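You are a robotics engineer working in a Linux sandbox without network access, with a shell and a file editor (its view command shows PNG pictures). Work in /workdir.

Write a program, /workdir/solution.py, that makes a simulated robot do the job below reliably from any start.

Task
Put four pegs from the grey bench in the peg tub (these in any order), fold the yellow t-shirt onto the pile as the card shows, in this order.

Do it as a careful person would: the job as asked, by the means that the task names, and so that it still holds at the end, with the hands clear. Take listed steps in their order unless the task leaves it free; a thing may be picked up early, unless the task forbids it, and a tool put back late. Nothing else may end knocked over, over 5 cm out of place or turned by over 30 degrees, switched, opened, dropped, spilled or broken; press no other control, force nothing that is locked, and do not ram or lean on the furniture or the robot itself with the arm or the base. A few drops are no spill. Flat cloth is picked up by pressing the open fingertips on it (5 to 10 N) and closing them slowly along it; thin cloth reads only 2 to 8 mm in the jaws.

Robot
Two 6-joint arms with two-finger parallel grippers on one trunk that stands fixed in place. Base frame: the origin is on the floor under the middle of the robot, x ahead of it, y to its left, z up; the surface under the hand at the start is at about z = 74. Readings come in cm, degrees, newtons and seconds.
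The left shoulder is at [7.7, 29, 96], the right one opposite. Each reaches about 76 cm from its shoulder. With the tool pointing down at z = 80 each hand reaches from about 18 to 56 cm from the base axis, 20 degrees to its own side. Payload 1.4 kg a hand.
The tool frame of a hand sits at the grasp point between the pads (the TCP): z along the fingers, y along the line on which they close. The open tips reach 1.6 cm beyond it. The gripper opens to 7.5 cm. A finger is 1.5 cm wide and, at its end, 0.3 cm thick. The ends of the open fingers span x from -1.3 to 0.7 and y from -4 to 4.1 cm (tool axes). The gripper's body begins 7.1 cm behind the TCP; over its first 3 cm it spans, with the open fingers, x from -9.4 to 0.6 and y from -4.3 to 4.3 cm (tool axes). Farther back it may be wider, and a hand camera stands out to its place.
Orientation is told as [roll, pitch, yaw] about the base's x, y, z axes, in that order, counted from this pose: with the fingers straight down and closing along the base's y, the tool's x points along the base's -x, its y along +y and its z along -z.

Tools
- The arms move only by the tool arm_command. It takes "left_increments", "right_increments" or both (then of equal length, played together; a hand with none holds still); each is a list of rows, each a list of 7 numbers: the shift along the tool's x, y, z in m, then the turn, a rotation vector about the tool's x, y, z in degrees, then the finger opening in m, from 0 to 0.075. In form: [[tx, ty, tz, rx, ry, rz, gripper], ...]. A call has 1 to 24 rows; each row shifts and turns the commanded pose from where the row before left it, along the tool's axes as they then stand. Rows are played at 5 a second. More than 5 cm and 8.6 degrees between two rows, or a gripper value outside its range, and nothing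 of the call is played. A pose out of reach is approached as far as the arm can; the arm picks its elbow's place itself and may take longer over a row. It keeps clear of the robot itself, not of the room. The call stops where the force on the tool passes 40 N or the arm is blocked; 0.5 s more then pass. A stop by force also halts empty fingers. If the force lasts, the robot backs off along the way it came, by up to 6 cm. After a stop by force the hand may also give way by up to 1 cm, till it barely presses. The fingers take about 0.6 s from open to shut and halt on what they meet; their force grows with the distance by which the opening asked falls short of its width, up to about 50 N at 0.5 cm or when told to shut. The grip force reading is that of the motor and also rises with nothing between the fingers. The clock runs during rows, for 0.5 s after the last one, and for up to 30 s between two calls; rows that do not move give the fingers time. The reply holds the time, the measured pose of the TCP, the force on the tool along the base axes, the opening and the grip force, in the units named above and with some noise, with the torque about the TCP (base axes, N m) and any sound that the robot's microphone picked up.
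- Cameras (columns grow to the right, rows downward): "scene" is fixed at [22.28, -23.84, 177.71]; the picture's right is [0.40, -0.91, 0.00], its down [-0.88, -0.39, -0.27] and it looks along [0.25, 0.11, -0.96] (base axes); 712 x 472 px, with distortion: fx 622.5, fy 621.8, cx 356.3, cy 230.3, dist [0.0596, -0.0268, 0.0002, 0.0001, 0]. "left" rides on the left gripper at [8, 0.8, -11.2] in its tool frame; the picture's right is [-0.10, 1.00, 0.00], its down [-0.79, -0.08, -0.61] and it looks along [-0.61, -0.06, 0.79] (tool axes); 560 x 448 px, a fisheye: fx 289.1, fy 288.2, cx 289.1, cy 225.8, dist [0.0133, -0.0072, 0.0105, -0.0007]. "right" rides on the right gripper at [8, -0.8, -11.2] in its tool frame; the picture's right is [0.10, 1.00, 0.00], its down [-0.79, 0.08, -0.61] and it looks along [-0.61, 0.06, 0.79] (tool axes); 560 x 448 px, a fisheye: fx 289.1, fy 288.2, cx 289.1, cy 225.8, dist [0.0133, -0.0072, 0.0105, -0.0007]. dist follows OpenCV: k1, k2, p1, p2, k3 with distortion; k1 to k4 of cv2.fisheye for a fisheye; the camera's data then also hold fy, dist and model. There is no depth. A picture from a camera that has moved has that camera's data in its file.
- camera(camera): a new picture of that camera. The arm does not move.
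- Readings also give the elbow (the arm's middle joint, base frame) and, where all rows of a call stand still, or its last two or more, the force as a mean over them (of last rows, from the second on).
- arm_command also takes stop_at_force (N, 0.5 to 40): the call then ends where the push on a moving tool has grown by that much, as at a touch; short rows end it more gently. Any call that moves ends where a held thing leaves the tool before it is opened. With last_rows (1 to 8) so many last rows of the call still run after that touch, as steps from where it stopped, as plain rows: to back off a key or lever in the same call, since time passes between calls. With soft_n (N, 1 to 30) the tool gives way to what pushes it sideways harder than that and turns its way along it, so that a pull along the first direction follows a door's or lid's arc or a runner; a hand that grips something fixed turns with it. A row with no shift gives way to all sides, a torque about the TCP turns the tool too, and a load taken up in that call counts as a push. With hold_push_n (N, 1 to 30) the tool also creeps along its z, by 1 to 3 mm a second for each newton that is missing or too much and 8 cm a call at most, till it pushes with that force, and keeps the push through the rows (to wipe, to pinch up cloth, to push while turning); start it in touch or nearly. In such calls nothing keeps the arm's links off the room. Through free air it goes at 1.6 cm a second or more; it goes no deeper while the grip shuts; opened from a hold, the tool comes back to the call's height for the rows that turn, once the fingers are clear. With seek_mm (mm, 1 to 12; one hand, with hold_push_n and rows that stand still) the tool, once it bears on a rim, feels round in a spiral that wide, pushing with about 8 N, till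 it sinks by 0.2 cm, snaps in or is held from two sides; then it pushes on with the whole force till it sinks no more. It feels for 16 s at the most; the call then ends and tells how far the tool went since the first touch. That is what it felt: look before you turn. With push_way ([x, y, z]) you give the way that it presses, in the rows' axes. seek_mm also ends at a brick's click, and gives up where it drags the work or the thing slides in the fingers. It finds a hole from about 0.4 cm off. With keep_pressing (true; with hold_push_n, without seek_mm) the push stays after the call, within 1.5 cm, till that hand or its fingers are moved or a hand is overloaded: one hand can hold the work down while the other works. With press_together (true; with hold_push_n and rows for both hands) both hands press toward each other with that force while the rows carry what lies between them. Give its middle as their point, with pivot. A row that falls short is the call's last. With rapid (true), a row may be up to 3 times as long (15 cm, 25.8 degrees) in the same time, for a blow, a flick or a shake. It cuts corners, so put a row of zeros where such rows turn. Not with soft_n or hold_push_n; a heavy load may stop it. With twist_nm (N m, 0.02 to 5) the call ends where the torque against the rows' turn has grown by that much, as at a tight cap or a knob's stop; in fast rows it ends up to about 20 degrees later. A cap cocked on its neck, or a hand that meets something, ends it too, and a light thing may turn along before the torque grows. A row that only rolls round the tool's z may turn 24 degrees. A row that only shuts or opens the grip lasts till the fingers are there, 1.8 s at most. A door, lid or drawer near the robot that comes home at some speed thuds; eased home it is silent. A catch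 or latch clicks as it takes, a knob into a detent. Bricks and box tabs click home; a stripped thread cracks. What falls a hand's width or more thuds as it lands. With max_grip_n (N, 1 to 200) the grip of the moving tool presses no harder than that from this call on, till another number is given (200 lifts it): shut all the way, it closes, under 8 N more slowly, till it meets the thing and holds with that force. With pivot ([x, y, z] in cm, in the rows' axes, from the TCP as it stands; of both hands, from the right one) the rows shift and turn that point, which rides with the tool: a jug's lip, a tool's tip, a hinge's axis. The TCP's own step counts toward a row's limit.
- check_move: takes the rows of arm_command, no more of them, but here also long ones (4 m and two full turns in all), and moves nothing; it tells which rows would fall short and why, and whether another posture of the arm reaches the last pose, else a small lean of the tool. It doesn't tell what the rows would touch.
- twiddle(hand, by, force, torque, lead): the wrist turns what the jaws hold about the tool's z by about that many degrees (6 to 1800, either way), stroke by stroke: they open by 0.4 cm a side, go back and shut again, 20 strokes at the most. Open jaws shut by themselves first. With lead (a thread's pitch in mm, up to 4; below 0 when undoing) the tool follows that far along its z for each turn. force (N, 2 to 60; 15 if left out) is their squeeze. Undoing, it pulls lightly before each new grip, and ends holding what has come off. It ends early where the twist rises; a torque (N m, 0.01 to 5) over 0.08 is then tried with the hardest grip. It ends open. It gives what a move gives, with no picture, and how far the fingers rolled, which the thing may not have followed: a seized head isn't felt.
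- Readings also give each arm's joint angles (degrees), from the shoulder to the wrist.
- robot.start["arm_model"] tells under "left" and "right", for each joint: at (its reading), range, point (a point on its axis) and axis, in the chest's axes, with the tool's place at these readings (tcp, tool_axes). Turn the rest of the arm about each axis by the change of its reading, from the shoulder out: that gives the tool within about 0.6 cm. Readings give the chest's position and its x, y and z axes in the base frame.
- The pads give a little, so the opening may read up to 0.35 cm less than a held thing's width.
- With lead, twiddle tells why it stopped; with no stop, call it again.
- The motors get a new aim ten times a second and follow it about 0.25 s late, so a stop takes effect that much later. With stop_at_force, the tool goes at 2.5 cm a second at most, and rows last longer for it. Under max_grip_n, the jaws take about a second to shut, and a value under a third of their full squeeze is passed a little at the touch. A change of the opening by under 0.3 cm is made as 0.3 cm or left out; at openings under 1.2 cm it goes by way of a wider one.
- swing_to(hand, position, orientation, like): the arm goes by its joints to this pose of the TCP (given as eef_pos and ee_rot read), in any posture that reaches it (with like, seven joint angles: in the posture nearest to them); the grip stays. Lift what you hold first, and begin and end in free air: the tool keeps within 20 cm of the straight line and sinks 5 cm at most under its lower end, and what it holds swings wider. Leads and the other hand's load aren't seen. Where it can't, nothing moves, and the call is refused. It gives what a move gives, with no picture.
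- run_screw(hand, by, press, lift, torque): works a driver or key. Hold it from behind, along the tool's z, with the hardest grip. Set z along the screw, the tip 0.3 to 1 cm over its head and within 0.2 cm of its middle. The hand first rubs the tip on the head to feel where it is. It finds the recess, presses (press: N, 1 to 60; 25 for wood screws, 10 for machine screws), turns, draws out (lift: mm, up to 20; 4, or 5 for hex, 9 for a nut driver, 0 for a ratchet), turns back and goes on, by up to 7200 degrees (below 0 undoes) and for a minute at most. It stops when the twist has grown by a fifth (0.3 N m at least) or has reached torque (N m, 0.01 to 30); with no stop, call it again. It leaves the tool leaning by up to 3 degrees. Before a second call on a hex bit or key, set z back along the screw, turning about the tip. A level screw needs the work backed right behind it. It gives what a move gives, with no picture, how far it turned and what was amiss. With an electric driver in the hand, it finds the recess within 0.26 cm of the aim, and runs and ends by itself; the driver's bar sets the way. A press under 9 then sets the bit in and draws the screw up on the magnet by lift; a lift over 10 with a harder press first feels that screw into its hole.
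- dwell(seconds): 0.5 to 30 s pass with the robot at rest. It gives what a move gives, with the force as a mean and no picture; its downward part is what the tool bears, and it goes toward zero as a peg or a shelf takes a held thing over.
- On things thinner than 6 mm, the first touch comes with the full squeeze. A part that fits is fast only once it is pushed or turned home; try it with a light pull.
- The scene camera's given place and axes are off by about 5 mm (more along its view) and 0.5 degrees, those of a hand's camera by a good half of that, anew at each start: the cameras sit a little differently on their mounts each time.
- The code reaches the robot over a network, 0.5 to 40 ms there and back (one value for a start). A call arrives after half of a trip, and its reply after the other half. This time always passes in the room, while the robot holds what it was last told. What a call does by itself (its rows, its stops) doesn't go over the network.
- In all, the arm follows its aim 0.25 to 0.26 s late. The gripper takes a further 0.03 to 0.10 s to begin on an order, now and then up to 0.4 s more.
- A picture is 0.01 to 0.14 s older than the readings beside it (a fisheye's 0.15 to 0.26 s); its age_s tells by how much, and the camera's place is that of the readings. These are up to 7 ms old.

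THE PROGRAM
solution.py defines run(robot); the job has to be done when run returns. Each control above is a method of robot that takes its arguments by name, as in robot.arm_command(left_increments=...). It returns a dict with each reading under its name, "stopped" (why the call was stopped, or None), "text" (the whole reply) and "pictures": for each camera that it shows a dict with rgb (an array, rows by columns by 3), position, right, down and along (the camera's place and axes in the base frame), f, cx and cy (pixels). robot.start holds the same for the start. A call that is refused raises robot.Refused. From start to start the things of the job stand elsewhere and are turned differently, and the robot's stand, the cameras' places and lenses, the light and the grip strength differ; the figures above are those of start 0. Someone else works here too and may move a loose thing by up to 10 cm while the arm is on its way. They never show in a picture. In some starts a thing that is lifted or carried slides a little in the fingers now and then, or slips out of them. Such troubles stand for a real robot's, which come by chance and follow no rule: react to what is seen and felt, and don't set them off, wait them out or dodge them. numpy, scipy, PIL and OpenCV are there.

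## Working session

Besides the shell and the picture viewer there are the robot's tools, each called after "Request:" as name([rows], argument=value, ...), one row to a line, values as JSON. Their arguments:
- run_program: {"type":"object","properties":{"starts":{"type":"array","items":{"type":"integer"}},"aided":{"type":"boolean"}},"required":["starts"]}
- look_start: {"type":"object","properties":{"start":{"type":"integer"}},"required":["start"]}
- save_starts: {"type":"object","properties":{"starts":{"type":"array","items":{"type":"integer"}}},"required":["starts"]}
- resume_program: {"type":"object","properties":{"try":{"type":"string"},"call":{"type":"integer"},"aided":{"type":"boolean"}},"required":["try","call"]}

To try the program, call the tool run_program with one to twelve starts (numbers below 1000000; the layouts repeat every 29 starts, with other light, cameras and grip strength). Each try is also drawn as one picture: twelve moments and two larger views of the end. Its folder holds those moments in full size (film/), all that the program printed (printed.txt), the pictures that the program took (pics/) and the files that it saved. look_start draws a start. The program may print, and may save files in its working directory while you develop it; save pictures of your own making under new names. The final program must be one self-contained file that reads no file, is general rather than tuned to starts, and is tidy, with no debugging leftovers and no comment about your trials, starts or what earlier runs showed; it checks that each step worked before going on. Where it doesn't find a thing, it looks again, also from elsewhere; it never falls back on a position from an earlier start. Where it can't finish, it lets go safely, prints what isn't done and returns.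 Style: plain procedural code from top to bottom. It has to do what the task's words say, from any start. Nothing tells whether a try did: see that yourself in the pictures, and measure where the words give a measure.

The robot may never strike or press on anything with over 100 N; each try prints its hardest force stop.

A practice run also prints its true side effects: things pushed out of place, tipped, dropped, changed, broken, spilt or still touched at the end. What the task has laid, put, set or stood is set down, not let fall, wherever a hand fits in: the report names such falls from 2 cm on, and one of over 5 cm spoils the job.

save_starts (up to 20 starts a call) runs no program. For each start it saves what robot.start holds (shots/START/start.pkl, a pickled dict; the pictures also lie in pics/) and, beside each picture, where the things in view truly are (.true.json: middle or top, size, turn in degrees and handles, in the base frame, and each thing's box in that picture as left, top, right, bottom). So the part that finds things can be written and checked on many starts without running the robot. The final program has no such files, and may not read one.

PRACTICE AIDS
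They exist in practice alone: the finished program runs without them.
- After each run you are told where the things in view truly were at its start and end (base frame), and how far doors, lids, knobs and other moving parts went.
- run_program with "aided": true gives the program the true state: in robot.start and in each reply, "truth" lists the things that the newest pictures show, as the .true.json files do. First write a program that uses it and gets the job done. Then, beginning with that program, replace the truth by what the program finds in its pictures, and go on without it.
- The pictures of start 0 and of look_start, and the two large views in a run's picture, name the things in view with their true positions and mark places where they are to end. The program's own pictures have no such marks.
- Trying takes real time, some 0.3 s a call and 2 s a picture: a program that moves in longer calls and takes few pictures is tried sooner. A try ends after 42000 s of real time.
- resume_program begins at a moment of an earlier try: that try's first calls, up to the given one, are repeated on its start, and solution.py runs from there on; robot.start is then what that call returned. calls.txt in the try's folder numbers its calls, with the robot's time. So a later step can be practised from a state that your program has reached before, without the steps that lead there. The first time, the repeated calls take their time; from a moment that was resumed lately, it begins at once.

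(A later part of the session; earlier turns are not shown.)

```bash
cd /workdir && cat src/e_cloth.py
```

```text
# ---------------------------------------------------------------- handling cloth

def see_shirt(z=BENCH + 0.4):
    """Look till the whole shirt has been seen; keep its top view and give its colours."""
    views, targets = [], [GRID[state["shirt"]].mean(0)]
    ground = (depth(state["bench"]) > -1.5) | (depth(closed(state["bench"], 15)) > 0) & (state["card"] < 5)
    for attempt in range(5):
        stands = ((110, 0, 0), (102, 0, 0), (102, 50, 0), (102, -50, 0))
        views += itertools.islice(views_of(nearest_hand(targets[-1]), targets[-1], stands), 1)
        found = []
        if views:
            colours, quality = mosaic(views, z)
            found = patches(closed(coloured(colours, "yellow") & ground & (quality > 0), 0.4), 60)
        if not found:
            views += sweep("left", (5, -40)) + sweep("right", (-50, -5, 40))
            continue
        unseen = [GRID[patch].mean(0) for patch in patches(rim_of(found[0], 0, 1.5) & ground & (quality < 0.22), 0.5)]
        unseen = [place for place in unseen if norm(place - targets).min() > 4]
        if not unseen:
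            break
        targets.append(unseen[0])
    if not found:
        raise Trouble("the shirt is not on the bench")
    printed = (depth(found[0]) > -4) & ground & (colours[..., 2] - colours[..., 0] > 0.3) & (state["obstacles"] > 2)
    printed &= depth(covered(outline(found[0]))) > -1.5 * (z < BENCH + 2)
    state["shirt"] = opened(ndimage.binary_fill_holes(found[0] | closed(printed | found[0], 0.6)), 0.4)
    state["shirt"] = patches(state["shirt"], 0)[0]
    keep(colours)  #dev
    return colours


def corners_of(mask):
    """The convex corners of a mask: their places, the headings that lead into them, and their angles."""
    edge = ndimage.gaussian_filter1d(outline(mask), 1.5, axis=0, mode="wrap")
    before, after = (np.roll(edge, shift, 0) - edge for shift in (10, -10))
    angle = abs(wrap(heading(before) - heading(after)))
    angle[~mask[cell(edge + (before + after) / 2)]] = 180
    sharp = (angle == ndimage.minimum_filter1d(angle, 25, mode="wrap")) & (angle < 140)
    return edge[sharp], heading(before + after)[sharp], angle[sharp]


def pinch_options(hand, spot, yaw, fussy, period):
    """Costs and postures (over and on the cloth) of the pinches with level fingertips at a spot, the cheapest first.

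    They close across about this yaw; with a period of 360 it also matters which finger is on which side.
    """
    turn, lean = choices(np.arange(-180, 180, 10), np.arange(-45, 53, 3))
    axes = tool(yaw + turn, lean)
    tcp = at(spot - 1.6 * axes[:, :2, 2], BENCH + tip_drop(axes, PINCH))
    ways = np.stack([solve(hand, tcp + height * UP, axes) for height in (3.5, -PRESS)], 1)
    cost = 0.05 * abs(ways[:, 1, 5]) + 0.5 * abs(lean) + 0.5 * np.clip(35 - ways[:, 0, 2], 0, None)
    cost += fussy * abs(wrap(turn, period))
    able = np.flatnonzero((headroom(hand, ways).min(1) > -0.5) & (fussy * abs(wrap(turn, period)) < 46))
    order = able[np.argsort(cost[able])]
    return cost[order], ways[order]


def level_yaw(hand, joints):
    return heading(pose_of(hand, joints)[1][:, 1]) - 90


def plan_pinches(spots, yaws, fussy=0.3, period=180):
    """Postures of the best pinches for these hands at their spots; None if there are none."""
    options = {hand: pinch_options(hand, spots[hand], yaws[hand], fussy, period) for hand in spots}
    if not all(len(costs) for costs, _ in options.values()):
        return None
    if len(spots) == 1:
        return {hand: ways[0] for hand, (_, ways) in options.items()}
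    costs = options["left"][0][:, None] + options["right"][0]
    order = np.argsort(costs, None)[:12000]
    for some in np.array_split(order, len(order) // 600 + 1):
        ways = {hand: options[hand][1][k] for hand, k in zip(HANDS, np.unravel_index(some, costs.shape))}
        apart = gap(ways).min(1) > 3
        if apart.any():
            return {hand: ways[hand][apart.argmax()] for hand in HANDS}


def shifted(hand, joints, shift):
    """These postures with the TCP shifted, where the arm can do that."""
    tcp, axes = pose_of(hand, joints)
    moved = tilted(hand, tcp + shift, axes)
    return np.where(np.isnan(moved), joints, moved)


def seen_shift(hand, spot, z):
    """How far this hand sees the shirt's outline round a spot off from where the top view has it."""
    colours, quality = top_view(snapshot(hand), z)
    near = (norm(GRID - spot) < 9) & (depth(quality > 0.1) > 0.5)
    edge = GRID[near & (abs(depth(closed(coloured(colours, "yellow"), 0.4))) < 0.2)]
    shifts = np.stack(choices(*[np.arange(-2, 2.1, CELL)] * 2), 1)
    misfit = abs(depth(state["shirt"])[cell(edge - shifts[:, None])]).clip(0, 1.5).sum(1)
    return shifts[(misfit / max(len(edge), 30) + 0.08 * norm(shifts)).argmin()]


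def approach(plans, opening, z=BENCH + 0.5, apart=3.0):
    """Bring the hands over their pinches and let each check its place by its own camera; give the shifts found.

    Neither hand shifts away from the other by more than this.
    """
    high = {hand: shifted(hand, plans[hand][0], 6 * UP) for hand in plans}
    if len(plans) == 2 and gap(high) < 2.5:
        high = {hand: plans[hand][0] for hand in plans}
    travel(high, opening=0)
    shifts = {hand: at(seen_shift(hand, pose_of(hand, plans[hand][1])[0][:2], z), 0) for hand in plans}
    log("shifts", *shifts.values())  #dev
    for hand in plans:
        away = at(unit(heading(aim_point(hand) - aim_point(OTHER[hand]))), 0)
        shifts[hand] -= away * max(shifts[hand] @ away - apart, 0)
        plans[hand] = shifted(hand, plans[hand], shifts[hand])
    move({hand: [plans[hand][0]] for hand in plans}, opening=opening, rest=1)
    return shifts


def press(goals, deep, harder=dict.fromkeys(HANDS, 0)):
    """Go down to these postures, and trim them till the fingertips bear on the cloth as hard as they should.

    An arm is the stiffer the nearer it works to its base, and so is told to go less deep there.
    """
    far = {hand: norm(pose_of(hand, goals[hand])[0][:2] - BASE[hand][:2]) for hand in goals}
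    wanted = {hand: (deep + harder[hand]) * np.clip((far[hand] / 46) ** 2, 0.55, 1) for hand in goals}
    off = {hand: deep - wanted[hand] for hand in goals}
    for _ in range(4):
        goals = {hand: shifted(hand, goals[hand], UP * np.clip(off[hand], -0.7, 0.7)) for hand in goals}
        try:
            move({hand: [goals[hand]] for hand in goals}, step=2, rest=1)
        except Trouble:
            wanted = {hand: 0.7 * wanted[hand] for hand in goals}
            off = dict.fromkeys(goals, 0.6)
            continue
        off = {hand: lag(hand)[2] - wanted[hand] for hand in goals}
        log("press", *[np.r_[lag(hand), wanted[hand], state["reply"][hand + "_wrist_force"][2]] for hand in goals])  #dev
        if max(map(abs, off.values())) < 0.35:
            return


def pinch(plans, opening=PINCH):
    """Press the open fingertips on the cloth and close them, harder and again where they come up empty."""
    empty = list(plans)
    for attempt in range(3):
        harder = {hand: 0.3 * attempt + 0.08 * min(state["misses"][hand], 3) for hand in empty}
        press({hand: plans[hand][1] for hand in empty}, PRESS, harder)
        grip(empty, 0)
        log("shut", *[round(width(hand), 2) for hand in plans])  #dev
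        empty = [hand for hand in plans if width(hand) < 0.11]
        if not empty:
            return
        state["misses"].update({hand: state["misses"][hand] + 1 for hand in empty})
        move({hand: [plans[hand][0]] for hand in empty}, opening=opening + 0.7 * (attempt + 1))
    raise Trouble("the cloth could not be pinched")


def release(hands, opening=PINCH):
    grip(hands, opening, rest=1)
    rise(hands, 6)


def yaw_of(hand):
    """The yaw of a hand, as postures takes it."""
    joints = aim_joints(hand)
    tcp, axes = pose_of(hand, joints)
    facing = bearing(hand, tcp)
    tilt = np.degrees(np.arctan2(axes[:2, 2] @ unit(facing), -axes[2, 2]))
    return heading(axes[:, 1] @ tool(facing, tilt) @ DOWN) + facing - 90


def carry(paths, yaws, step=4.6, rest=0):
    """Take the hands along these lists of points, in step, turning them evenly to these yaws."""
    ways = {}
    for hand, path in paths.items():
        facing = bearing(hand, path)
        first = wrap(yaw_of(hand) - bearing(hand, aim_point(hand)))
        rolls = np.linspace(first, np.clip(wrap(yaws[hand] - facing[-1]), -105, 105), len(path) + 1)[1:]
        ways[hand] = postures(hand, path, facing + rolls)
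        for share, margin in ((1, -0.7), (0.5, -0.7), (0, -0.7), (0, -2)):
            others = postures(hand, path, facing + rolls * share, margin)
            ways[hand] = np.where(np.isnan(ways[hand]), others, ways[hand])
    both = {hand: ways.get(hand, aim_joints(hand)) for hand in HANDS}
    if gap(both).min() < -1:
        log("carry", gap(both), *[np.c_[paths[h], ways[h]] for h in paths])  #dev
        raise Trouble("the hands cannot take the cloth that way")
    move(ways, step=step, rest=rest)
    if not all(map(holds, paths)):
        raise Trouble("the cloth slipped")


def strain(hand, points):
    """How hard it is for a hand to work at these places on the bench: zero where it is easy."""
    far = norm(points - BASE[hand][:2])
    near_robot = np.clip(25 - points[..., 0], 0, None) * (abs(points[..., 1]) < 60)
    return 0.1 * np.clip(far - 56, 0, None) ** 2 + 3 * np.clip(far - 67, 0, None) + 0.3 * near_robot ** 2


def sampled(headings, count=6000):
    """Places on the bench, spread evenly, each with one of these headings."""
    draw = np.random.default_rng(0)
    places = GRID[(state["free_of_tub"] > 1) & (norm(GRID) < 85)]
    return places[draw.integers(len(places), size=count)], draw.choice(headings, count)


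def lay_path(end, trail, run, height):
    """Points from this high and this far toward the trailing heading down to the end of a lay."""
    shares = np.linspace(1, 0, 7)
    return at(end[:, None] + (run[:, None] * shares)[..., None] * unit(trail)[:, None],
              BENCH + 2.3 + height[:, None] * shares)


def best_lay(paths, cost):
    """Of the lays with these paths for the hands, the index of the cheapest that the arms can follow."""
    order = np.argsort(cost)
    for some in np.array_split(order[:1200], 8):
        ways = {hand: postures(hand, paths[hand][some], bearing(hand, paths[hand][some])) for hand in paths}
        able = np.all([~np.isnan(way).any((1, 2)) for way in ways.values()], 0)
        if len(ways) == 2:
            able &= gap(ways).min(1) > 2
        if able.any():
            return some[able.argmax()]
    raise Trouble("there is no room to lay the shirt out")


def hold_points(middles, trail, span):
    """Where the left and the right hand are, this far apart across the trailing heading, round these middles."""
    across = at(unit(90 + wrap(trail, 180)), 0)[..., None, :] * span / 2
    return {"left": middles + across, "right": middles - across}


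def lift_to(points, yaws):
    """Lift the cloth, upward first and then over, till the hands are at these points."""
    shares = np.linspace(0, 1, 7)[1:, None] ** vec(1.6, 1.6, 0.9)
    carry({hand: aim_point(hand) + (points[hand] - aim_point(hand)) * shares for hand in points}, yaws)


def stretch():
    """Draw the hands apart till the cloth between them is taut; give the span that it has."""
    for _ in range(16):
        across = aim_point("left") - aim_point("right")
        way = across / norm(across)
        held_back = (lag("right") - lag("left")) @ way
        log("span", norm(across), held_back)  #dev
        if held_back > 1.7 or norm(across) > 56:
            break
        carry({hand: (aim_point(hand) + way * side)[None] for hand, side in zip(HANDS, (1.5, -1.5))},
              {hand: yaw_of(hand) for hand in HANDS}, rest=1)
    return norm(across) - held_back - 0.5


def plan_strip(hand, way):
    """A path for one hand that draws what hangs from it into a strip trailing about this way, both ends in reach."""
    end, trail = sampled(ALL_ROUND, 30000)
    off = abs(wrap(trail - way))
    run = np.resize(vec(68, 60, 52), len(end))
    paths = lay_path(end, trail, run, np.full(len(end), 51))
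    room = state["free"][cell(placed(np.stack(choices(np.linspace(0, 48, 7), (-5, 5)), 1), end, trail))]
    cost = short_of(room, 5).sum(1) - 0.05 * np.minimum(room.min(1), 12) + 0.03 * off + 0.15 * short_of(-off, -40)
    cost += short_of(state["free"][cell(paths[:, 0])], 4) - 0.1 * run
    tips = end, end + 48 * unit(trail)
    cost += np.min([strain("left", left) + strain("right", right) for left, right in (tips, tips[::-1])], 0)
    cost += strain(hand, end) + 99 * (norm(paths[:, 0, :2] - BASE[hand][:2]) > 66)
    best = best_lay({hand: paths}, cost)
    log("strip", hand, end[best], trail[best], run[best], cost[best])  #dev
    return paths[best]


def lay_strip(hand, path):
    lift_to({hand: path[0]}, {hand: bearing(hand, path[0])})
    carry({hand: path[1:]}, {hand: bearing(hand, path[-1])})
    release([hand])
    state.update(shirt=norm(GRID - path[4, :2]) < 5, held=path[-1:, :2], way=path[0, 1] - path[-1, 1])


def let_go():
    """Free the hands: lay down what hangs from them, open them and lift them clear."""
    for _ in range(4):
        hanging = sorted((hand for hand in HANDS if holds(hand) and aim_point(hand)[2] > BENCH + 4), key=width)[-1:]
        try:
            for hand in HANDS:
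                if hand not in hanging:
                    release([hand], min(max(width(hand) + 1, 2.5), 7.5))
            for hand in hanging:
                park(OTHER[hand])
                lay_strip(hand, plan_strip(hand, 90 if hand == "left" else -90))
            return
        except Trouble as trouble:
            log("trouble letting go", trouble)  #dev
            continue


# ---------------------------------------------------------------- spreading the shirt

def plan_spread():
    """Where to spread the shirt for folding: the middle of its hem and the heading of its collar."""
    hem, collar = sampled(np.arange(150, 231, 2.5), 60000)

    def points(*marks):
        return placed(vec(*marks, *(vec(*marks) * (1, -1))), hem, collar)

    body = points((0, 2), (0, 7), (0, 11), (0, 15.5), (14, 15.5))
    sleeves, neck = points((26, 18), (34, 19)), points((LENGTH, 6))
    cost = 3 * short_of(state["free_of_tub"][cell(np.concatenate([body, sleeves], 1))], 2).sum(1)
    cost += 0.4 * short_of(state["free_of_tub"][cell(neck)], 2).sum(1) + 0.25 * abs(collar - 180)
    for_tub = state["free_of_tub"][cell(placed(vec((-6, -25), (0, -27), (10, -28)), hem, collar))].max(1)
    cost += 2 * short_of(for_tub, TUB_RADIUS + 2)
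    cost += 0.5 * short_of(state["obstacles"][cell(points((26, 22), (34, 24)))], 4).sum(1)
    cost += 2 * short_of(sleeves[:, 1::2, 0], 22).sum(1) + 0.3 * short_of(neck[..., 0], 21).sum(1)
    cost += 1.5 * short_of(points((31, 0))[:, 0, 1], -5)
    for hand, corner in zip(HANDS[::-1], np.swapaxes(points((1.4, 6)), 0, 1)):
        far = norm(corner - BASE[hand][:2])
        cost += 0.015 * short_of(-far, -56) ** 2 + 0.5 * short_of(-far, -63.5) + 6 * short_of(-far, -66.5)
    best = cost.argmin()
    log("spread at", hem[best], collar[best], cost[best])  #dev
    return hem[best], collar[best]


def work_area(hem, collar):
    """The cells that a shirt spread here covers, and those between it and the pile."""
    shirt = placed(vec((0, -16), (0, 16), (26, -18), (34, -25), (LENGTH, -20), (LENGTH, 30)), hem, collar)
    return covered(np.vstack([shirt, placed(vec((14, 0), (-14, 0)), state["pile"][:2], state["pile"][2])]))


def brink_from(place, way):
    """How far the bench goes on from this place toward this heading."""
    steps = np.arange(15, 70, 0.5)
    return steps[state["bench"][cell(place + steps[:, None] * unit(way))].argmin()]


def plan_hem_lay():
    """Middles between the hands that lay the hanging shirt in its place, over the bench's edge if there is room."""
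    hem, collar = state["spread"]
    brink = brink_from(hem, collar)
    if (hem + brink * unit(collar))[0] > PLATE[0] + 7:
        along, height = vec((brink + 4, 49), (brink + 4, 33), (brink + 3, 17), (brink - 3, 12), (brink * 0.65, 8),
                            (brink * 0.35, 5), (2.7, 2.3)).T
    else:
        run = min((hem[0] - PLATE[0] - 2) / -unit(collar)[0], LENGTH + 5)
        along, height = np.vstack([(run, 49), np.linspace((run, min(run + 1, 44)), (2, 2.3), 7)]).T
    return at(hem + along[:, None] * unit(collar), BENCH + height), collar


def plan_lay(span):
    """Middles between the hands that lay out what hangs between them toward the robot; and where it trails."""
    end, trail = sampled(np.arange(-60, 61, 5.0), 15000)
    run = np.resize(vec(39, 36, 33), len(end))
    middles = lay_path(end, trail, run, run)
    sheet = np.stack(choices(np.linspace(0, 32, 5), np.linspace(-1, 1, 5)), 1)
    sheet[:, 1] *= np.interp(sheet[:, 0], (0, 32), (span / 2 + 2, 17))
    cost = short_of(state["free"][cell(placed(sheet, end, trail))], 3.5).sum(1) + 0.02 * abs(trail) - 0.3 * run
    cost += short_of(state["free"][cell(placed(vec((0, -12), (0, 0), (0, 12)), middles[:, 0, :2], trail))], 1).sum(1)
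    for along, width_there in ((0, span), (30, 26)):
        for hand, points in hold_points(at(end + along * unit(trail), 0)[:, None], trail, width_there).items():
            cost += strain(hand, points[:, 0, :2])
    paths = hold_points(middles, trail, span)
    cost += sum(2 * short_of(-norm(paths[hand][:, 0, :2] - BASE[hand][:2]), -64) for hand in HANDS)
    best = best_lay(paths, cost)
    log("lay two", span, end[best], trail[best], run[best], cost[best])  #dev
    return middles[best], trail[best]


def smooth_out(yaw):
    """Set both pinches down and open them outward, so that the fingertips draw the pleats flat."""
    spots = {hand: aim_point(hand)[:2] + 1.6 * pose_of(hand, aim_joints(hand))[1][:2, 2] for hand in HANDS}
    landings = plan_pinches(spots, dict.fromkeys(HANDS, yaw), fussy=2, period=360)
    if landings:
        move({hand: [shifted(hand, landings[hand][1], 0.2 * UP)] for hand in HANDS}, step=2, rest=1)
        apart = at(2.2 * unit(heading(spots["left"] - spots["right"])), 0)
        move({hand: [shifted(hand, aim_joints(hand), side * apart)] for hand, side in zip(HANDS, (1, -1))},
             step=0.8, opening=PINCH, rest=1)


def lay_by_two(plans, likely_hem):
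    """Hang the shirt from two pinches, draw it taut and lay it out: in its place for folding if they hold the hem.

    Gives the kind of lay that it was.
    """
    span = norm(pose_of("left", plans["left"][1])[0] - pose_of("right", plans["right"][1])[0])
    middles, trail = plan_hem_lay() if likely_hem else plan_lay(max(span, 40))
    approach(plans, PINCH)
    pinch(plans)
    hang = hold_points(middles, trail, max(span - 4, 20))
    lift_to({hand: hang[hand][0] for hand in HANDS}, dict.fromkeys(HANDS, wrap(trail, 180)))
    span = stretch()
    by_hem = BREADTH - 8 < span < BREADTH + (4.5 if likely_hem else -1)
    log("taut", span, by_hem)  #dev
    middles, trail = plan_hem_lay() if by_hem else plan_lay(span)
    paths, yaws = hold_points(middles, trail, span), dict.fromkeys(HANDS, wrap(trail, 180))
    lift_to({hand: paths[hand][0] for hand in HANDS}, yaws)
    carry({hand: paths[hand][1:] for hand in HANDS}, yaws, step=3.2 if by_hem else 4.6)
    if by_hem:
        smooth_out(wrap(trail, 180))
    release(HANDS)
    state["shirt"] = norm(GRID - middles[-1, :2] - 18 * unit(trail)) < 5
    state["held"] = np.array([paths[hand][-1, :2] for hand in HANDS])
    return "hem" if by_hem else "pair"


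def lay_by_one(spots, yaws, ways):
    """Lay the shirt as a strip from the first of these spots that can be pinched, if possible by a single layer."""
    tried = 0
    for spot, yaw, way in zip(spots, yaws, ways):
        options = {hand: pinch_options(hand, spot, yaw, 0.2, 180) for hand in HANDS}
        hand = min(HANDS, key=lambda hand: options[hand][0].min(initial=np.inf))
        if not len(options[hand][0]):
            continue
        plans, path = {hand: options[hand][1][0]}, plan_strip(hand, way)
        park(OTHER[hand])
        approach(plans, PINCH)
        pinch(plans)
        tried += 1
        if width(hand) < 0.65 or tried == 2:
            lay_strip(hand, path)
            return
        release([hand])
    raise Trouble("no corner of the shirt could be pinched")


def find_hem():
    """The middle of the hem, the heading from it toward the collar, and its length, if the hem lies open."""
    places, _, _ = corners_of(state["shirt"])
    inside = depth(state["shirt"])
    best = 1, None
    for first, second in itertools.permutations(places, 2):
        span, middle, collar = norm(second - first), (first + second) / 2, heading(second - first) + 90
        if BREADTH - 6 < span < BREADTH + 3:
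            edge = np.stack(choices(0, np.linspace(-0.5, 0.5, 13) * span), 1)
            sides = [np.stack(choices(np.arange(2, 15, 2), side * span / 2), 1) for side in (-1, 1)]
            edge, *sides = (abs(inside[cell(placed(line, middle, collar))]) for line in (edge, *sides))
            filled = inside[cell(middle + 9 * unit(collar))] > 6
            score = 4 - edge.max() - min(side.mean() for side in sides) - 0.4 * max(side.mean() for side in sides)
            if filled and score > best[0]:
                best = score, (middle, collar, span)
    log("hem", best[0])  #dev
    return best[1]


def shows_print(colours, hem, collar):
    """Whether the print shows on the chest of a shirt with the middle of its hem here."""
    along, across = ((GRID - hem) @ unit(collar + turn) for turn in (0, 90))
    chest = (along > 15) & (along < 26) & (abs(across) < 8) & (depth(state["shirt"]) > 1.5)
    return (chest & (colours[..., 2] > colours[..., 0])).sum() * CELL ** 2 > 5


def lies_flat(hem, collar):
    """Whether the shirt covers its whole shape, as far as that is on the bench, with both sleeves out."""
    half = np.vstack([np.stack(choices(np.arange(6, 35, 2), np.arange(0, 15, 2)), 1),
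                      [[2, 0], [2, 6], [2, 13], [32, 16.3], [38.5, 0], [39, 6]]])
    shape = np.vstack([half, half * (1, -1)])
    where = cell(placed(shape, hem, collar))
    along, across = ((GRID[state["shirt"]] - hem) @ unit(collar + turn) for turn in (0, 90))
    stray = (along < -3) | (along < 20) & (abs(across) > 17.5) | (along > LENGTH + 3)
    log("flat", shape[~state["shirt"][where] & state["bench"][where]][:6], stray.sum())  #dev
    return (state["shirt"][where] | ~state["bench"][where] | (GRID_X[where] < PLATE[0] + 5)).all() and stray.sum() * CELL ** 2 < 2


def plan_pair(spots, yaws, fussy=0.3, period=180):
    """Pinches for the left and the right hand at these spots; None if the hands would have to cross or cannot."""
    if abs(wrap(heading(spots[0] - spots[1]) - 90)) < 65:
        return plan_pinches(dict(zip(HANDS, spots)), dict(zip(HANDS, yaws)), fussy, period)


def pair_at(corners, pairs):
    """Pinches at the first of these pairs of corners that the hands can take; None if there is none."""
    places, inward, _ = corners
    for pair in pairs[:6]:
        order = sorted(pair, key=lambda k: -places[k, 1])
        plans = plan_pair(places[order] + 2.3 * unit(inward[order]), inward[order])
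        if plans:
            log("pair", places[order])  #dev
            return plans


def pairs_to_take(places, least):
    """Pairs of these corners, the best first: those that may be the hem's, and those that open the shirt further.

    The hem is a straight edge that trailed in the last lay. The ends of a strip must be this far apart.
    """
    held, inside, hems, others = state["held"], depth(state["shirt"]), {}, {}
    trailing = abs((places - held[0]) @ unit(heading(held[-1] - held[0]) + 90))
    for new, old in itertools.permutations(range(len(places)), 2):
        span, off = norm(places[new] - places[old]), norm(held - places[old]).min()
        edge = inside[cell(np.linspace(places[new], places[old], 15))]
        if len(held) == 1 and span > least:
            others[new, old] = span
        elif len(held) == 2 and trailing[new] > 12 and off < 8 and span > 20:
            others[new, old] = trailing[new] - 0.3 * off + 0.3 * span
        elif len(held) == 2 and trailing[new] > trailing[old] > 13 and 22.5 < span < 34 and abs(edge - 1.8).max() < 2.4:
            hems[new, old] = trailing[new] + trailing[old]
    return [sorted(pairs, key=pairs.get, reverse=True) for pairs in (hems, others)]


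def lay_by_a_corner(lays):
    """Lay the shirt from the corner that trailed last time, or else from a sharp and near one.

    Strips go to and fro, so that each end keeps to its own side.
    """
    places, inward, angles = corners_of(state["shirt"])
    cost = angles + norm(places) + 5 * np.minimum(strain("left", places), strain("right", places))
    if len(state["held"]):
        cost -= 5 * norm(places[:, None] - state["held"]).min(1)
    elif len(lays) > 1:
        cost += 40 * np.random.default_rng(len(lays)).random(len(cost))
    order = np.argsort(cost)
    way = 90 if lays[-1] in ("strip", "turn") and state["way"] < 0 else -90
    lay_by_one(places[order] + 2.3 * unit(inward[order]), inward[order], itertools.repeat(way))
    return "strip"


def lay_open_shirt(hem, collar, face_up):
    """Lay an open shirt anew, each hand taking a corner of the side that is its own once the shirt lies face down.

    Where the hands would have to cross for that, one corner is first taken to its own side, and the rest trails.
    """
    sides = vec(1, -1) if face_up else vec(-1, 1)
    inner = GRID[depth(state["shirt"]) > 1.6]
    corners = [inner[(inner @ unit(collar + 135 * side)).argmax()] for side in sides]
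    sleeves = [hem + station * unit(collar) + (outer - 2) * unit(collar + 90 * side)
               for side in sides for outer, station in [widest(hem, collar, side, np.arange(22, 38.0))]]
    spots, yaws = np.array(corners + sleeves), collar - np.r_[45 * sides, 90 * sides]
    for pair in ([2, 3], [0, 3], [2, 1]):
        plans = plan_pair(spots[pair], yaws[pair])
        if plans:
            log("known pair", pair, spots[pair])  #dev
            return lay_by_two(plans, False)
    lay_by_one(spots, yaws, (-90, 90, -90, 90))
    return "turn"


def lay_anew(colours, lays):
    """Lay the shirt in the way that suits how it lies after these kinds of lay; give the kind of this one."""
    area = state["shirt"].sum() * CELL ** 2
    if lays[-1] == "hem" and area > 950:
        return lay_open_shirt(*state["spread"], shows_print(colours, *state["spread"]))
    found = find_hem() if lays[-1] in ("hem", "pair") else None
    if found:
        hem, collar, span = found
        face_up = shows_print(colours, hem, collar)
        spots = placed(vec((1, 1.9 - span / 2), (1, span / 2 - 1.9)), hem, collar)
        plans = None if face_up else plan_pair(spots, [collar - 180] * 2, 1, 360)
        log("face up", face_up, collar, bool(plans))  #dev
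        if plans:
            return lay_by_two(plans, True)
        if face_up or area > 950:
            return lay_open_shirt(hem, collar, face_up)
    if len(state["held"]):
        corners = corners_of(state["shirt"])
        sure = lays[-1] == "turn" or lays[-3:] == ["strip"] * 3
        hems, others = pairs_to_take(corners[0], 34 if sure else 40 if lays[-2:] == ["strip"] * 2 else 44)
        plans = pair_at(corners, hems) if lays[-1] == "pair" and lays[-2] in ("pair", "hem") else None
        if plans:
            return lay_by_two(plans, True)
        plans = pair_at(corners, others) if lays[-4:] != ["pair"] * 4 and (area > 400 or sure) else None
        if plans:
            return lay_by_two(plans, False)
    return lay_by_a_corner(lays)


def spread_shirt():
    """Open the shirt, corner by corner, till it lies flat and face down; give the middle of its hem and its heading."""
    state["held"], lays = np.zeros((0, 2)), ["none"]
    for _ in range(40):
        try:
            colours = see_shirt()
            if lays[-1] == "hem":
                hem, collar = middle_line(*state["spread"], {1: BREADTH / 2, -1: BREADTH / 2})
                if lies_flat(hem, collar) and not shows_print(colours, hem, collar):
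                    return hem, collar
            lays.append(lay_anew(colours, lays))
        except Trouble as trouble:
            log("trouble", trouble)  #dev
            state["held"] = np.zeros((0, 2))
            lays.append("none")
            let_go()
            if lays[-6:] == ["none"] * 6:
                raise
    raise Trouble("the shirt could not be spread")
```

```bash
cd /workdir && cat src/f_fold.py
```

```text
# ---------------------------------------------------------------- folding

def edges(hem, collar, stations):
    """How far the shirt reaches to either side of its middle line, at these distances from its hem."""
    across = np.arange(-30, 30, CELL)
    inside = state["shirt"][cell(placed(np.stack(choices(stations, across), 1), hem, collar))].reshape(len(across), -1)
    return np.stack([across[inside.argmax(0)], across[::-1][inside[::-1].argmax(0)]]) * inside.any(0)


def ends(hem, collar, places):
    """Where the shirt begins and ends along its length, at these distances from its middle line."""
    return 20 - edges(hem + 20 * unit(collar), collar + 90, places)[::-1]


def reach_of(hem, collar, side, stations):
    return side * edges(hem, collar, stations)[int(side > 0)]


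def widest(hem, collar, side, stations):
    """How far the shirt reaches out on this side within these distances from its hem, and at which distance."""
    reaches = ndimage.uniform_filter1d(reach_of(hem, collar, side, stations), 3)
    return reaches.max(), stations[reaches > reaches.max() - 0.7].mean()


def middle_line(hem, collar, halves):
    """The middle of the hem and the heading of the collar, measured from the sides that are {side: this far out}."""
    stations = np.arange(8, 24.0 if min(halves.values()) > 12 else 34.0)
    for _ in range(2):
        middles = np.mean([side * (reach_of(hem, collar, side, stations) - half) for side, half in halves.items()], 0)
        slope, offset = np.polyfit(stations, middles, 1)
        hem, collar = hem + offset * unit(collar + 90), collar + np.degrees(np.arctan(slope))
    return hem + np.median(ends(hem, collar, np.arange(-5, 6.0))[0]) * unit(collar), collar


def arc(shift, height, landing):
    """Distances and heights along an arc that ends this far above the bench."""
    shares = np.linspace(0, 1, 13)[1:]
    return shift * (1 - np.cos(np.pi * shares)) / 2, height * np.sin(np.pi * shares) ** 1.3 + landing * shares


def plan_flap(hand, spot, way, shift, tilt):
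    """Cost, pinch and postures that take an edge at a spot over in an arc, the tool tilting back toward the fold."""
    costs, plans = (values[:150] for values in pinch_options(hand, spot, way + 90, 1, 180))
    along, height = arc(shift, 0.36 * shift, 0.5)
    tilts = turned(at(unit(way + 90), 0) * np.linspace(0, tilt, len(along) + 1)[1:, None])
    axes = tilts @ pose_of(hand, plans[:, 1])[1][:, None]
    tips = spot + along[:, None] * unit(way)
    ways = tilted(hand, at(tips - 1.6 * axes[..., :2, 2], BENCH + height + tip_drop(axes, 0.3)), axes)
    forced = np.degrees(np.arccos((pose_of(hand, ways)[1][..., 2] * axes[..., 2]).sum(-1).clip(-1, 1))).max(1)
    costs = np.where(headroom(hand, ways).min(1) > -0.5, costs + forced, np.inf)
    best = np.argsort(costs)[:1]
    return costs[best].min(initial=np.inf), plans[best], ways[best]


def fold_edge(hem, collar, side, stations, line, slant, tilt):
    """Take the shirt's side, where it is widest within these distances from the hem, over a fold at this line."""
    for again in range(3):
        outer, station = widest(hem, collar, side, stations)
        if outer < line + 2.8:
            return
        spot = placed(vec((station, side * (outer - 1.1))), hem, collar)[0]
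        shift = 2 * (max(outer, BREADTH / 2 + (tilt > 0) - 2 * again) - line) - 3.8
        options = {(hand, less): plan_flap(hand, spot, collar - (90 - slant) * side, shift, tilt - less)
                   for hand in HANDS for less in {0, tilt / 2, tilt}}
        hand, less = min(options, key=lambda option: options[option][0] + option[1])
        cost, plans, ways = options[hand, less]
        log("flap", hand, side, station, outer, line, shift, tilt - less, cost)  #dev
        if np.isinf(cost):
            raise Trouble("a fold is out of reach")
        plans = {hand: plans[0]}
        park(OTHER[hand])
        found = approach(plans, PINCH)[hand]
        pinch(plans)
        move({hand: shifted(hand, ways[0], found)}, step=3, rest=1)
        back = -pose_of(hand, aim_joints(hand))[1][:, 2]
        move({hand: [shifted(hand, aim_joints(hand), UP * (tilt - less) / 60)]}, opening=2.5, rest=1)
        move({hand: [shifted(hand, aim_joints(hand), 4 * back)]}, step=2)
        rise([hand], 5)
        see_shirt()
        log("edges", edges(hem, collar, np.arange(2, 40, 6.0)))  #dev
    raise Trouble("a side would not stay folded")


def fold_sides(hem, collar):
    """Fold each side in, at the hem so far that the chest will hide it, then by the sleeve; give the middle line."""
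    corner, sleeve = np.arange(2, 3.1, 0.5), np.arange(25, 37.0)
    fold_edge(hem, collar, 1, corner, AT_HEM + 0.7, 0, 0)
    hem, collar = middle_line(hem, collar, {-1: BREADTH / 2})
    fold_edge(hem, collar, 1, sleeve, AT_SLEEVE, 7, 45)
    hem, collar = middle_line(hem, collar, {-1: BREADTH / 2})
    fold_edge(hem, collar, -1, corner, AT_HEM, 0, 0)
    first = np.median(reach_of(hem, collar, 1, sleeve))
    log("first", first)  #dev
    fold_edge(hem, collar, -1, sleeve, AT_SLEEVE + np.clip(AT_SLEEVE - first, -0.7, 0.5), 7, 45)
    return middle_line(hem, collar, {1: AT_SLEEVE, -1: AT_SLEEVE})


def plan_hem_fold(spots, collar, shift, draw):
    """Pinches at these spots, and the postures that lift them to draw the shirt back, then roll them over."""
    along = arc(shift, 0, 0)[0]
    height = np.interp(along, (0, 2.5, 8, shift - 7, shift - 2.5, shift), (0, 4, 6.5, 7, 5, 1.5))
    along = short_of(draw, along)
    path = at(along[:, None] * unit(collar), np.maximum(height, 2.2 * draw * (1 - along / 24)))
    plans = plan_pinches(dict(zip(HANDS, spots)), dict(zip(HANDS, (collar + 135, collar - 135))), fussy=1)
    yaws = plans and {hand: level_yaw(hand, plans[hand][1]) + spin for hand, spin in zip(HANDS, (-70, 70))}
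    landings = plans and plan_pinches(dict(zip(HANDS, spots + path[-1, :2])), yaws, 1.5, 360)
    log("hem fold", spots, shift, draw, bool(plans), bool(landings))  #dev
    shares = np.linspace(0, 1, len(path) + 1)[1:, None]
    for splay in (0, 6, 12, 18, 24) if landings else ():
        ways = {}
        for hand, side in zip(HANDS, (-1, 1)):
            both = np.array([plans[hand][1], landings[hand][1]])
            first, last = pose_of(hand, both)[0]
            points = first + path + (last - first - at(path[-1, :2], 0)) * shares + PRESS * UP
            apart = turned(at(-side * unit(collar), 0) * splay * np.sin(np.pi * shares).clip(0, 0.6) / 0.6)
            ways[hand] = tilted(hand, points, apart @ pose_of(hand, between(both, shares[:, 0]))[1])
        if gap(ways).min() > 2.2:
            return plans, ways


def fold_hem(hem, collar):
    """Fold the hem up to the collar by its corners, first drawing the shirt back where it lies too near the robot."""
    sides = edges(hem, collar, np.arange(1.5, 4)).mean(1)
    sides = sides.mean() + max(np.ptp(sides) / 2 - 1.2, 5.5) * vec(-1, 1)
    corners = placed(np.stack([ends(hem, collar, sides)[0].clip(-1.5, 2) + 1.4, sides], 1), hem, collar)
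    too_near = 24.5 - (corners + HEM_SHIFT * unit(collar))[:, 0].min()
    draw = np.clip(max(too_near, LENGTH - 4 - brink_from(hem, collar)), 0, 9)
    for inset, more in itertools.product(range(5), (0, 2)):
        planned = plan_hem_fold(corners + inset * unit(collar), collar, HEM_SHIFT - 2 * inset, draw + more)
        if planned:
            break
    else:
        raise Trouble("the hem fold is out of reach")
    plans, ways = planned
    found = approach(plans, PINCH, apart=0.2)
    pinch(plans)
    move({hand: shifted(hand, ways[hand], found[hand]) for hand in HANDS}, step=3, rest=1)
    release(HANDS)
    state["shirt"] = norm(GRID - hem - (32 - draw) * unit(collar)) < 5


def find_fold(place, collar):
    """The middle of the fold of a shirt that is folded in half about here, and the heading from it."""
    across = np.arange(-6, 6.5, 0.5)
    for _ in range(2):
        place = place + np.median(edges(place, collar, np.arange(3, 12.0)).mean(0)) * unit(collar + 90)
        slope, offset = np.polyfit(across, ends(place, collar, across)[0], 1)
        place, collar = place + offset * unit(collar), collar - np.degrees(np.arctan(slope))
    return place, collar


def lies_neat():
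    """Whether the shirt is square and of the size on the card, with nothing sticking out.

    What hangs over the bench's edge is not seen, and is missing from its length.
    """
    middle, angle, *sides = box_of(opened(state["shirt"], 2.5))
    spots = abs((GRID[state["shirt"]] - middle) @ unit(angle + vec(0, 90)).T)
    out = (spots - vec(*sides) / 2).max()
    log("neat", vec(*sides), out, 100 * len(spots) * CELL ** 2 / np.prod(sides))  #dev
    sides[0] += 1.0 * (state["shirt"] & ~state["bench"]).any()
    return abs(sides - FOLDED).max() < 2.4 and out < 1.5 and len(spots) * CELL ** 2 > 0.8 * np.prod(sides)


def fold_shirt():
    """Spread the shirt and fold it to the size of those on the pile, anew if need be; give its fold and heading."""
    for attempt in range(FOLD_TRIES):
        hem, collar = spread_shirt()
        checkpoint("flat")  #dev
        try:
            hem, collar = fold_sides(hem, collar)
            checkpoint("sides")  #dev
            fold_hem(hem, collar)
            see_shirt(BENCH + 1.2)
            fold, collar = find_fold(hem + ends(hem, collar, np.zeros(1))[0] * unit(collar), collar)
            log("packet", fold, collar, edges(fold, collar, np.arange(1, 24, 3.0)), ends(fold, collar, np.arange(-8, 9, 4.0)))  #dev
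            checkpoint("hem")  #dev
            if lies_neat() or attempt == FOLD_TRIES - 1:
                return fold, collar
        except Trouble as trouble:
            log("trouble", trouble)  #dev
            let_go()
    raise Trouble("the shirt could not be folded")
```

```bash
cd /workdir && cat src/g_pile.py
```

```text
# ---------------------------------------------------------------- the pile

def plan_turn(fold, collar, surface, pile):
    """Postures for both hands: over the shirt's fold, on it, up to a pile's far edge, and down onto that pile."""
    middle, angle, length = pile[:2], pile[2], pile[3]
    inward, height = np.array([[-1.6, 23], [-1.6, 16.5], [4.4, 11.5], [10.4, 7], [16.4, 2.6], [length - 1.6, 1.2]]).T
    lay = at(middle + (length / 2 - inward[:, None]) * unit(angle), state["pile_top"] + height)
    back, height = np.array([[1.1, 4], [1.1, 0.3 - PRESS], [2, 6], [4, 13], [6, 20], [7, lay[0, 2] - surface]]).T
    lift = at(fold + back[:, None] * unit(collar), surface + height)
    path = np.concatenate([lift, np.linspace(lift[-1], lay[0], 5)[1:], lay[1:]])
    ahead = angle + wrap(collar - angle, 180)
    spin, tilt = (np.interp(np.arange(len(path)), (5, 9, 13), values)[:, None]
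                  for values in (vec(0, 1, 1) * (angle - ahead), (0, 0.55, 1)))
    flip, lean, last_tilt = choices((90, -90), np.arange(0, state["most_lean"] + 1, 5), (45, 35, 25))
    ways, costs = {}, {}
    for hand, side in zip(HANDS, (1, -1)):
        axes = tool(ahead + flip, lean, ahead - 90 * side)[:, None]
        axes = turned(UP * spin) @ turned(at(unit(ahead - 90), 0) * tilt * last_tilt[:, None, None]) @ axes
        tips = path[:, :2] + 6.5 * side * unit(ahead + 90 + spin[:, 0])
        tcp = at(tips - 1.6 * axes[..., :2, 2], path[:, 2] + tip_drop(axes, 0))
        ways[hand] = np.concatenate([solve(hand, tcp[:, :2], axes[:, :2]), tilted(hand, tcp[:, 2:], axes[:, 2:])], 1)
        able = headroom(hand, ways[hand]).min(1) > -0.5
        ways[hand], costs[hand] = ways[hand][able], (lean ** 2 + 20 * (45 - last_tilt))[able]
        if not able.any():
            return None
    cost = costs["left"][:, None] + costs["right"]
    for pair in zip(*np.unravel_index(np.argsort(cost, None), cost.shape)):
        best = {hand: ways[hand][k] for hand, k in zip(HANDS, pair)}
        if gap(best).min() > 2.8:
            return [{hand: best[hand][part] for hand in HANDS} for part in (slice(2), slice(2, 10), slice(10, None))]


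def can_turn(fold, collar, spare):
    """Whether both hands can lay the shirt on the pile where it stands, and could if it stood this much off."""
    offs = ((0, 0, 0), (0.6, -0.8, -1.5), (0.6, -0.8, 1.5), (-1, 0, 0))
    return all(plan_turn(fold, collar, BENCH, state["pile"] + spare * vec(*off, 0, 0)) for off in offs)


def slide_postures(hand, spots, yaws, leans, height):
    """Costs and postures of the open, level fingertips at these spots: for each row of yaws, with its best leans."""
    axes = tool(yaws[..., None], leans[:, None])
    ways = solve(hand, at(spots[:, None] - 1.6 * axes[..., :2, 2], height + tip_drop(axes, WIDE)), axes)
    cost = abs(leans[:, None]) + short_of(ways[..., 2], 35) + 0.05 * abs(ways[..., 5])
    able = np.isfinite(cost)
    able[able] = headroom(hand, ways[able]) > -0.5
    cost[~able] = np.inf
    return cost.min(2), np.take_along_axis(ways, cost.argmin(2)[..., None, None], 2)[:, :, 0]


def easiest_slide(*task):
    """The hand and the postures that take the fingertips through such spots most easily; None if there are none."""
    options = [(cost.mean(), hand, way) for hand in HANDS for cost, way in zip(*slide_postures(hand, *task))]
    cost, hand, way = min(options, key=lambda option: option[0])
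    return (hand, way) if np.isfinite(cost) else None


def pushed(piles, side, far, bend):
    """Where piles (middle and heading) get to when pushed this far toward a side, turning so many degrees a cm."""
    return piles + at(far[..., None] * unit(piles[..., 2] + side + far * bend / 2), far * bend)


def push_spots(piles, side, far, bend):
    """The fingers' places and headings along such pushes, from before the touch; off the middle as the pile turns."""
    stages = pushed(piles[..., None, :], side[..., None], far[..., None] * vec(0, 0, 1, 2, 3, 4) / 4, bend[..., None])
    back = np.where(side % 180, *state["pile"][[4, 3]])[..., None] / 2 + vec(4, 0, 0, 0, 0, 0)
    headings = stages[..., 2] + side[..., None]
    return stages[..., :2] - back[..., None] * unit(headings) - bend[..., None, None] * unit(headings + 90), headings


def unrest(piles):
    """What it is worth, in pushes, not to leave the pile at these places and headings."""
    off = piles - state["pile_home"][:3]
    return short_of(-norm(off[..., :2]), -1.5) + 0.12 * short_of(-abs(off[..., 2]), -8)


def pushes_from(piles):
    """About how many pushes it takes to bring the pile home from these places and headings."""
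    steps = (piles - PILE_PLACES[0, 0, 0] - UP * state["pile_home"][2]) / (2, 2, 6)
    return ndimage.map_coordinates(state["pushes"], np.moveaxis(steps, -1, 0), order=1, cval=20)


def map_pushes():
    """Work out that number for every place and heading, from the pushes that the hands can make."""
    map_things(clothes=0)
    spots = GRID[6::12, 6::12]
    able = [np.isfinite(slide_postures(hand, spots.reshape(-1, 2), vec((way + 180,), (way,)), PUSH_LEANS, BENCH)[0])
            for way in range(0, 360, 15) for hand in HANDS]
    able = np.packbits(np.reshape(able, (24, 4, *spots.shape[:2])), 1)[:, 0]
    map_things()
    piles = PILE_PLACES + UP * state["pile_home"][2]
    rim = cell(placed(PILE_RIM, piles[..., :2], piles[..., 2]))
    bench = covered(np.vstack([outline(state["bench"]), placed(PILE_RIM, state["pile_home"][:2], state["pile_home"][2])]))
    things = (state["card"] > 0) | (norm(GRID - state["tub"]) < TUB_RADIUS)
    risk = short_of(-depth(things)[rim], 2).max(-1) + 0.5 * short_of(depth(bench)[rim], 0).max(-1)
    pushes = []
    for push in np.stack(choices(range(0, 360, 90), (2.5, 6, 12), range(-3, 4)), 1)[..., None]:
        spots, headings = push_spots(piles, *push)
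        rows, columns = cell(spots)
        can = able[np.rint(headings / 15).astype(int) % 24, rows // 12, np.minimum(columns // 12, able.shape[2] - 1)]
        can = (np.bitwise_and.reduce(can, -1) > 0) & (risk < 4)
        pushes.append((can, pushed(piles[can], *push), 1 + 0.06 * push[2] ** 2))
    least = np.minimum(unrest(piles), 20)
    for _ in range(12):
        state["pushes"] = ndimage.gaussian_filter(least + risk.clip(0, 4), 0.55)
        for can, goals, cost in pushes:
            least[can] = np.minimum(least[can], cost + pushes_from(goals))


def plan_dock(fold, collar):
    """A near place and heading for the pile at which both hands can lay the shirt on it, with some to spare."""
    pile = state["pile"]
    middle, angle = sampled(np.arange(-40, 41, 5.0), 40000)
    shares = np.linspace(0.2, 1, 5)[:, None]
    way = pile[:2] + (middle - pile[:2]) * shares[..., None], pile[2] + (angle - pile[2]) * shares
    way = cell(placed(PILE_RIM, *way))
    room = -depth(state["shirt"] | (state["card"] > 0) | (norm(GRID - state["tub"]) < TUB_RADIUS))[way].max((0, 2))
    hang = placed(vec((13, 6.5), (17, 10), (17, -10)), middle, angle)
    pushes = pushes_from(at(middle, angle))
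    cost = norm(middle - pile[:2]) + 0.2 * abs(angle - pile[2]) + 5 * pushes + 3 * short_of(room, 3.5)
    cost += 3 * short_of(depth(state["bench"])[way][-1], 2.5).max(1) + 3 * short_of(middle[:, 0], 43 + 0.15 * abs(angle))
    cost += 0.5 * state["card"][cell(hang)].max(1) + 5 * short_of(-norm(hang[:, 0] - BASE["left"][:2]), -73)
    try:
        for state["most_lean"], most_pushes in ((40, 7), (55, 30)):
            untried = (pushes < most_pushes) & (room > 0.5)
            for _ in range(200):
                if not untried.any():
                    break
                best = np.where(untried, cost, np.inf).argmin()
                state["pile"] = np.r_[middle[best], angle[best], pile[3:]]
                map_things()
                if can_turn(fold, collar, 2):
                    log("dock", middle[best], angle[best], cost[best], pushes[best], state["most_lean"])  #dev
                    return state["pile"][:3]
                untried &= (norm(middle - middle[best]) > 2.5) | (abs(angle - angle[best]) > 7)
    finally:
        state["pile"] = pile
        map_things()
    raise Trouble("there is no place where both hands reach the pile")


def drag_pile(shift, spin):
    """Press on the pile and draw it this far over the bench, turning it by this much; then look where it is."""
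    middle, shares = state["pile"][:2], np.linspace(0, 1, 5)
    yaw, sign = choices(np.arange(-180, 180, 10), (1, -1))
    for nearer in (0, 2, 4):
        spots = middle - nearer * unit(bearing(nearest_hand(middle), middle)) + shift * shares[:, None]
        slide = easiest_slide(spots, yaw[:, None] + spin * shares, sign[:, None] * np.arange(0, 54, 3.0),
                              state["pile_top"] - DRAG_PRESS)
        if slide:
            break
    else:
        raise Trouble("the pile is out of reach")
    hand, way = slide
    park(OTHER[hand])
    travel({hand: shifted(hand, way[0], 5 * UP)}, opening=WIDE)
    try:
        press({hand: way[0]}, DRAG_PRESS)
        move({hand: shifted(hand, way[1:], aim_point(hand) - pose_of(hand, way[0])[0])}, step=2, rest=1)
    except Trouble as trouble:
        log("trouble", trouble)  #dev
        shift = shift / 2
    log("dragged", hand, middle, shift, spin, lag(hand))  #dev
    rise([hand], 6)
    state["pile"] = seek(nearest_hand(middle + shift), find_pile, middle + shift, "the pile")
    tell("slid")  #dev
    map_things()


def fetch_pile(fold, collar):
    """Draw the pile to a place where both hands can lay the shirt on it, and from which it can be pushed home."""
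    map_pushes()
    state["most_lean"] = 40
    if can_turn(fold, collar, 0.3):
        return
    goal = plan_dock(fold, collar)
    for attempt in range(10):
        off = goal - state["pile"][:3]
        drag_pile(unit(heading(off)) * min(norm(off[:2]) + 1.8, 16), np.clip(1.2 * off[2], -20, 20))
        pushes, planned = pushes_from(np.array([state["pile"][:3], goal]))
        if pushes < planned + 2 + attempt / 2 and can_turn(fold, collar, 0.3):
            return
        if norm((goal - state["pile"][:3]) * (1, 1, 0.3)) < 1.5:
            goal = plan_dock(fold, collar)
    raise Trouble("the pile could not be drawn within reach")


def see_stack():
    """The cells of the shirt that lies on the pile, but for its thin ends."""
    state["shirt"] = norm(GRID - state["pile"][:2]) < 5
    see_shirt(state["pile_top"] + 1.5)
    tell("stack")  #dev
    return opened(state["shirt"], 2)


def put_on_pile(fold, collar):
    """Hang the shirt from the corners of its fold and lay it on the pile, which turns it over; again if it lies off."""
    surface, target = BENCH, state["pile"].copy()
    for _ in range(3):
        planned = plan_turn(fold, collar, surface, target)
        if not planned:
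            break
        plans, over, down = planned
        approach(plans, 4, surface + 1.2)
        pinch(plans, 4)
        move(over, step=3, rest=3)
        state["robot"].camera(camera="scene")  #dev
        move(down, step=2.2, rest=1)
        log("laid", *[lag(h) for h in HANDS], *[width(h) for h in HANDS])  #dev
        grip(HANDS, 2.2, rest=1)
        move({hand: [shifted(hand, aim_joints(hand), at(-4 * unit(target[2]), 2.5))] for hand in HANDS}, step=2)
        rise(HANDS, 6)
        middle, angle = state["pile"][:2], state["pile"][2]
        off = np.percentile((GRID[see_stack()] - middle) @ unit(angle + vec(0, 90)).T, (3, 97), axis=0).mean(0)
        surface, place = state["pile_top"], placed(off[None], middle, angle)[0]
        fold, collar = find_fold(place - 11 * unit(angle), angle)
        log("off", off, collar - angle, lies_neat())  #dev
        if norm(off) + 0.1 * abs(collar - angle) < 2.4:
            return
        target[:3] -= 0.8 * np.clip(np.r_[place - middle, collar - angle], (-3, -3, -8), (3, 3, 8))
    if surface == BENCH:
        raise Trouble("the folded shirt cannot be brought to the pile")


def plan_push():
    """Hand, postures and last heading of the best push toward home, and where it takes the pile; None if none helps."""
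    pile = state["pile"][:3]
    side, far, bend = choices(range(0, 360, 90), np.arange(2, 14.5), np.arange(-3, 3.1, 0.5))
    goals, (spots, headings) = pushed(pile, side, far, bend), push_spots(pile, side, far, bend)
    cost = 1 + 0.06 * bend ** 2 + pushes_from(goals)
    for best in np.argsort(cost)[:(cost < min(unrest(pile), 19)).sum()]:
        slide = easiest_slide(spots[best], headings[best] + vec((180,), (0,)), PUSH_LEANS, BENCH)
        if slide:
            return *slide, headings[best, -1], goals[best]


def follow_pile(shape):
    """Find the pile by the shirt on it, whose cells have this shape in the pile's own axes."""
    map_things()
    stack = see_stack()
    turns = np.arange(-15, 15.5)
    angles = state["pile"][2] + turns
    middles = placed(-shape.mean(0)[None], GRID[stack].mean(0), angles)[:, 0]
    best = (0.06 * (turns / 15) ** 2 - stack[cell(placed(shape, middles, angles))].mean(1)).argmin()
    state["pile"] = np.r_[middles[best], angles[best], state["pile"][3:]]
    log("pile now", state["pile"])  #dev


def push_pile_home():
    """Push the pile, with the shirt on it, by the edge of its lowest shirt back to where it stood."""
    shape = (GRID[opened(state["shirt"], 2)] - state["pile"][:2]) @ unit(state["pile"][2] + vec(0, 90)).T
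    state["heap"], higher = 8, 0
    for _ in range(12):
        map_things(clothes=0)
        planned = plan_push()
        map_things()
        if not planned:
            break
        hand, way, ahead, goal = planned
        park(OTHER[hand])
        travel({hand: shifted(hand, way[0], 8 * UP)}, opening=WIDE)
        try:
            move({hand: shifted(hand, way[:1], higher * UP)}, step=2.5, rest=1)
            move({hand: shifted(hand, way[1:], UP * (higher + min(abs(lag(hand)[2]), 0.6)))}, step=2, rest=1)
            state["pile"] = np.r_[goal, state["pile"][3:]]
        except Trouble as trouble:
            log("trouble", trouble)  #dev
            higher = min(higher + 0.3, 0.6)
        log("pushed", hand, way[0], ahead, goal, lag(hand))  #dev
        move({hand: [shifted(hand, aim_joints(hand), at(-3.5 * unit(ahead), 1))]}, step=2)
        rise([hand], 8)
        follow_pile(shape)
    if unrest(state["pile"][:3]) > 3:
        raise Trouble("the pile is not back in its place")


# ---------------------------------------------------------------- the job

def run(robot):
    robot = Counted(robot)  #dev
    wake(robot)
    steps = ["put the pegs in the tub", "fold the shirt", "lay the shirt on the pile", "put the pile and the tub back"]
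    try:
        views = get_to_know()
        state.update(home=state["tub"], pile_home=state["pile"].copy())
        checkpoint("known")  #dev
        stow_pegs(views)
        steps.pop(0)
        state["spread"] = hem, collar = plan_spread()
        clear_tub_from(work_area(hem, collar))
        state["heap"] = 0
        map_things()
        checkpoint("pegs")  #dev
        fold, collar = fold_shirt()
        steps.pop(0)
        fetch_pile(fold, collar)
        checkpoint("docked")  #dev
        put_on_pile(fold, collar)
        checkpoint("pile")  #dev
        steps.pop(0)
        push_pile_home()
        put_tub_back()
        steps.pop(0)
        for hand in HANDS:
            park(hand)
    except (Trouble, robot.Refused) as trouble:
        log(traceback.format_exc())  #dev
        let_go()
        print(f"Stopped, as {trouble}. Not done: {'; '.join(steps)}.")
    except Exception:  #dev
        log(traceback.format_exc())  #dev
    pickle.dump(state.get("views"), open("views.pkl", "wb"))  #dev
```

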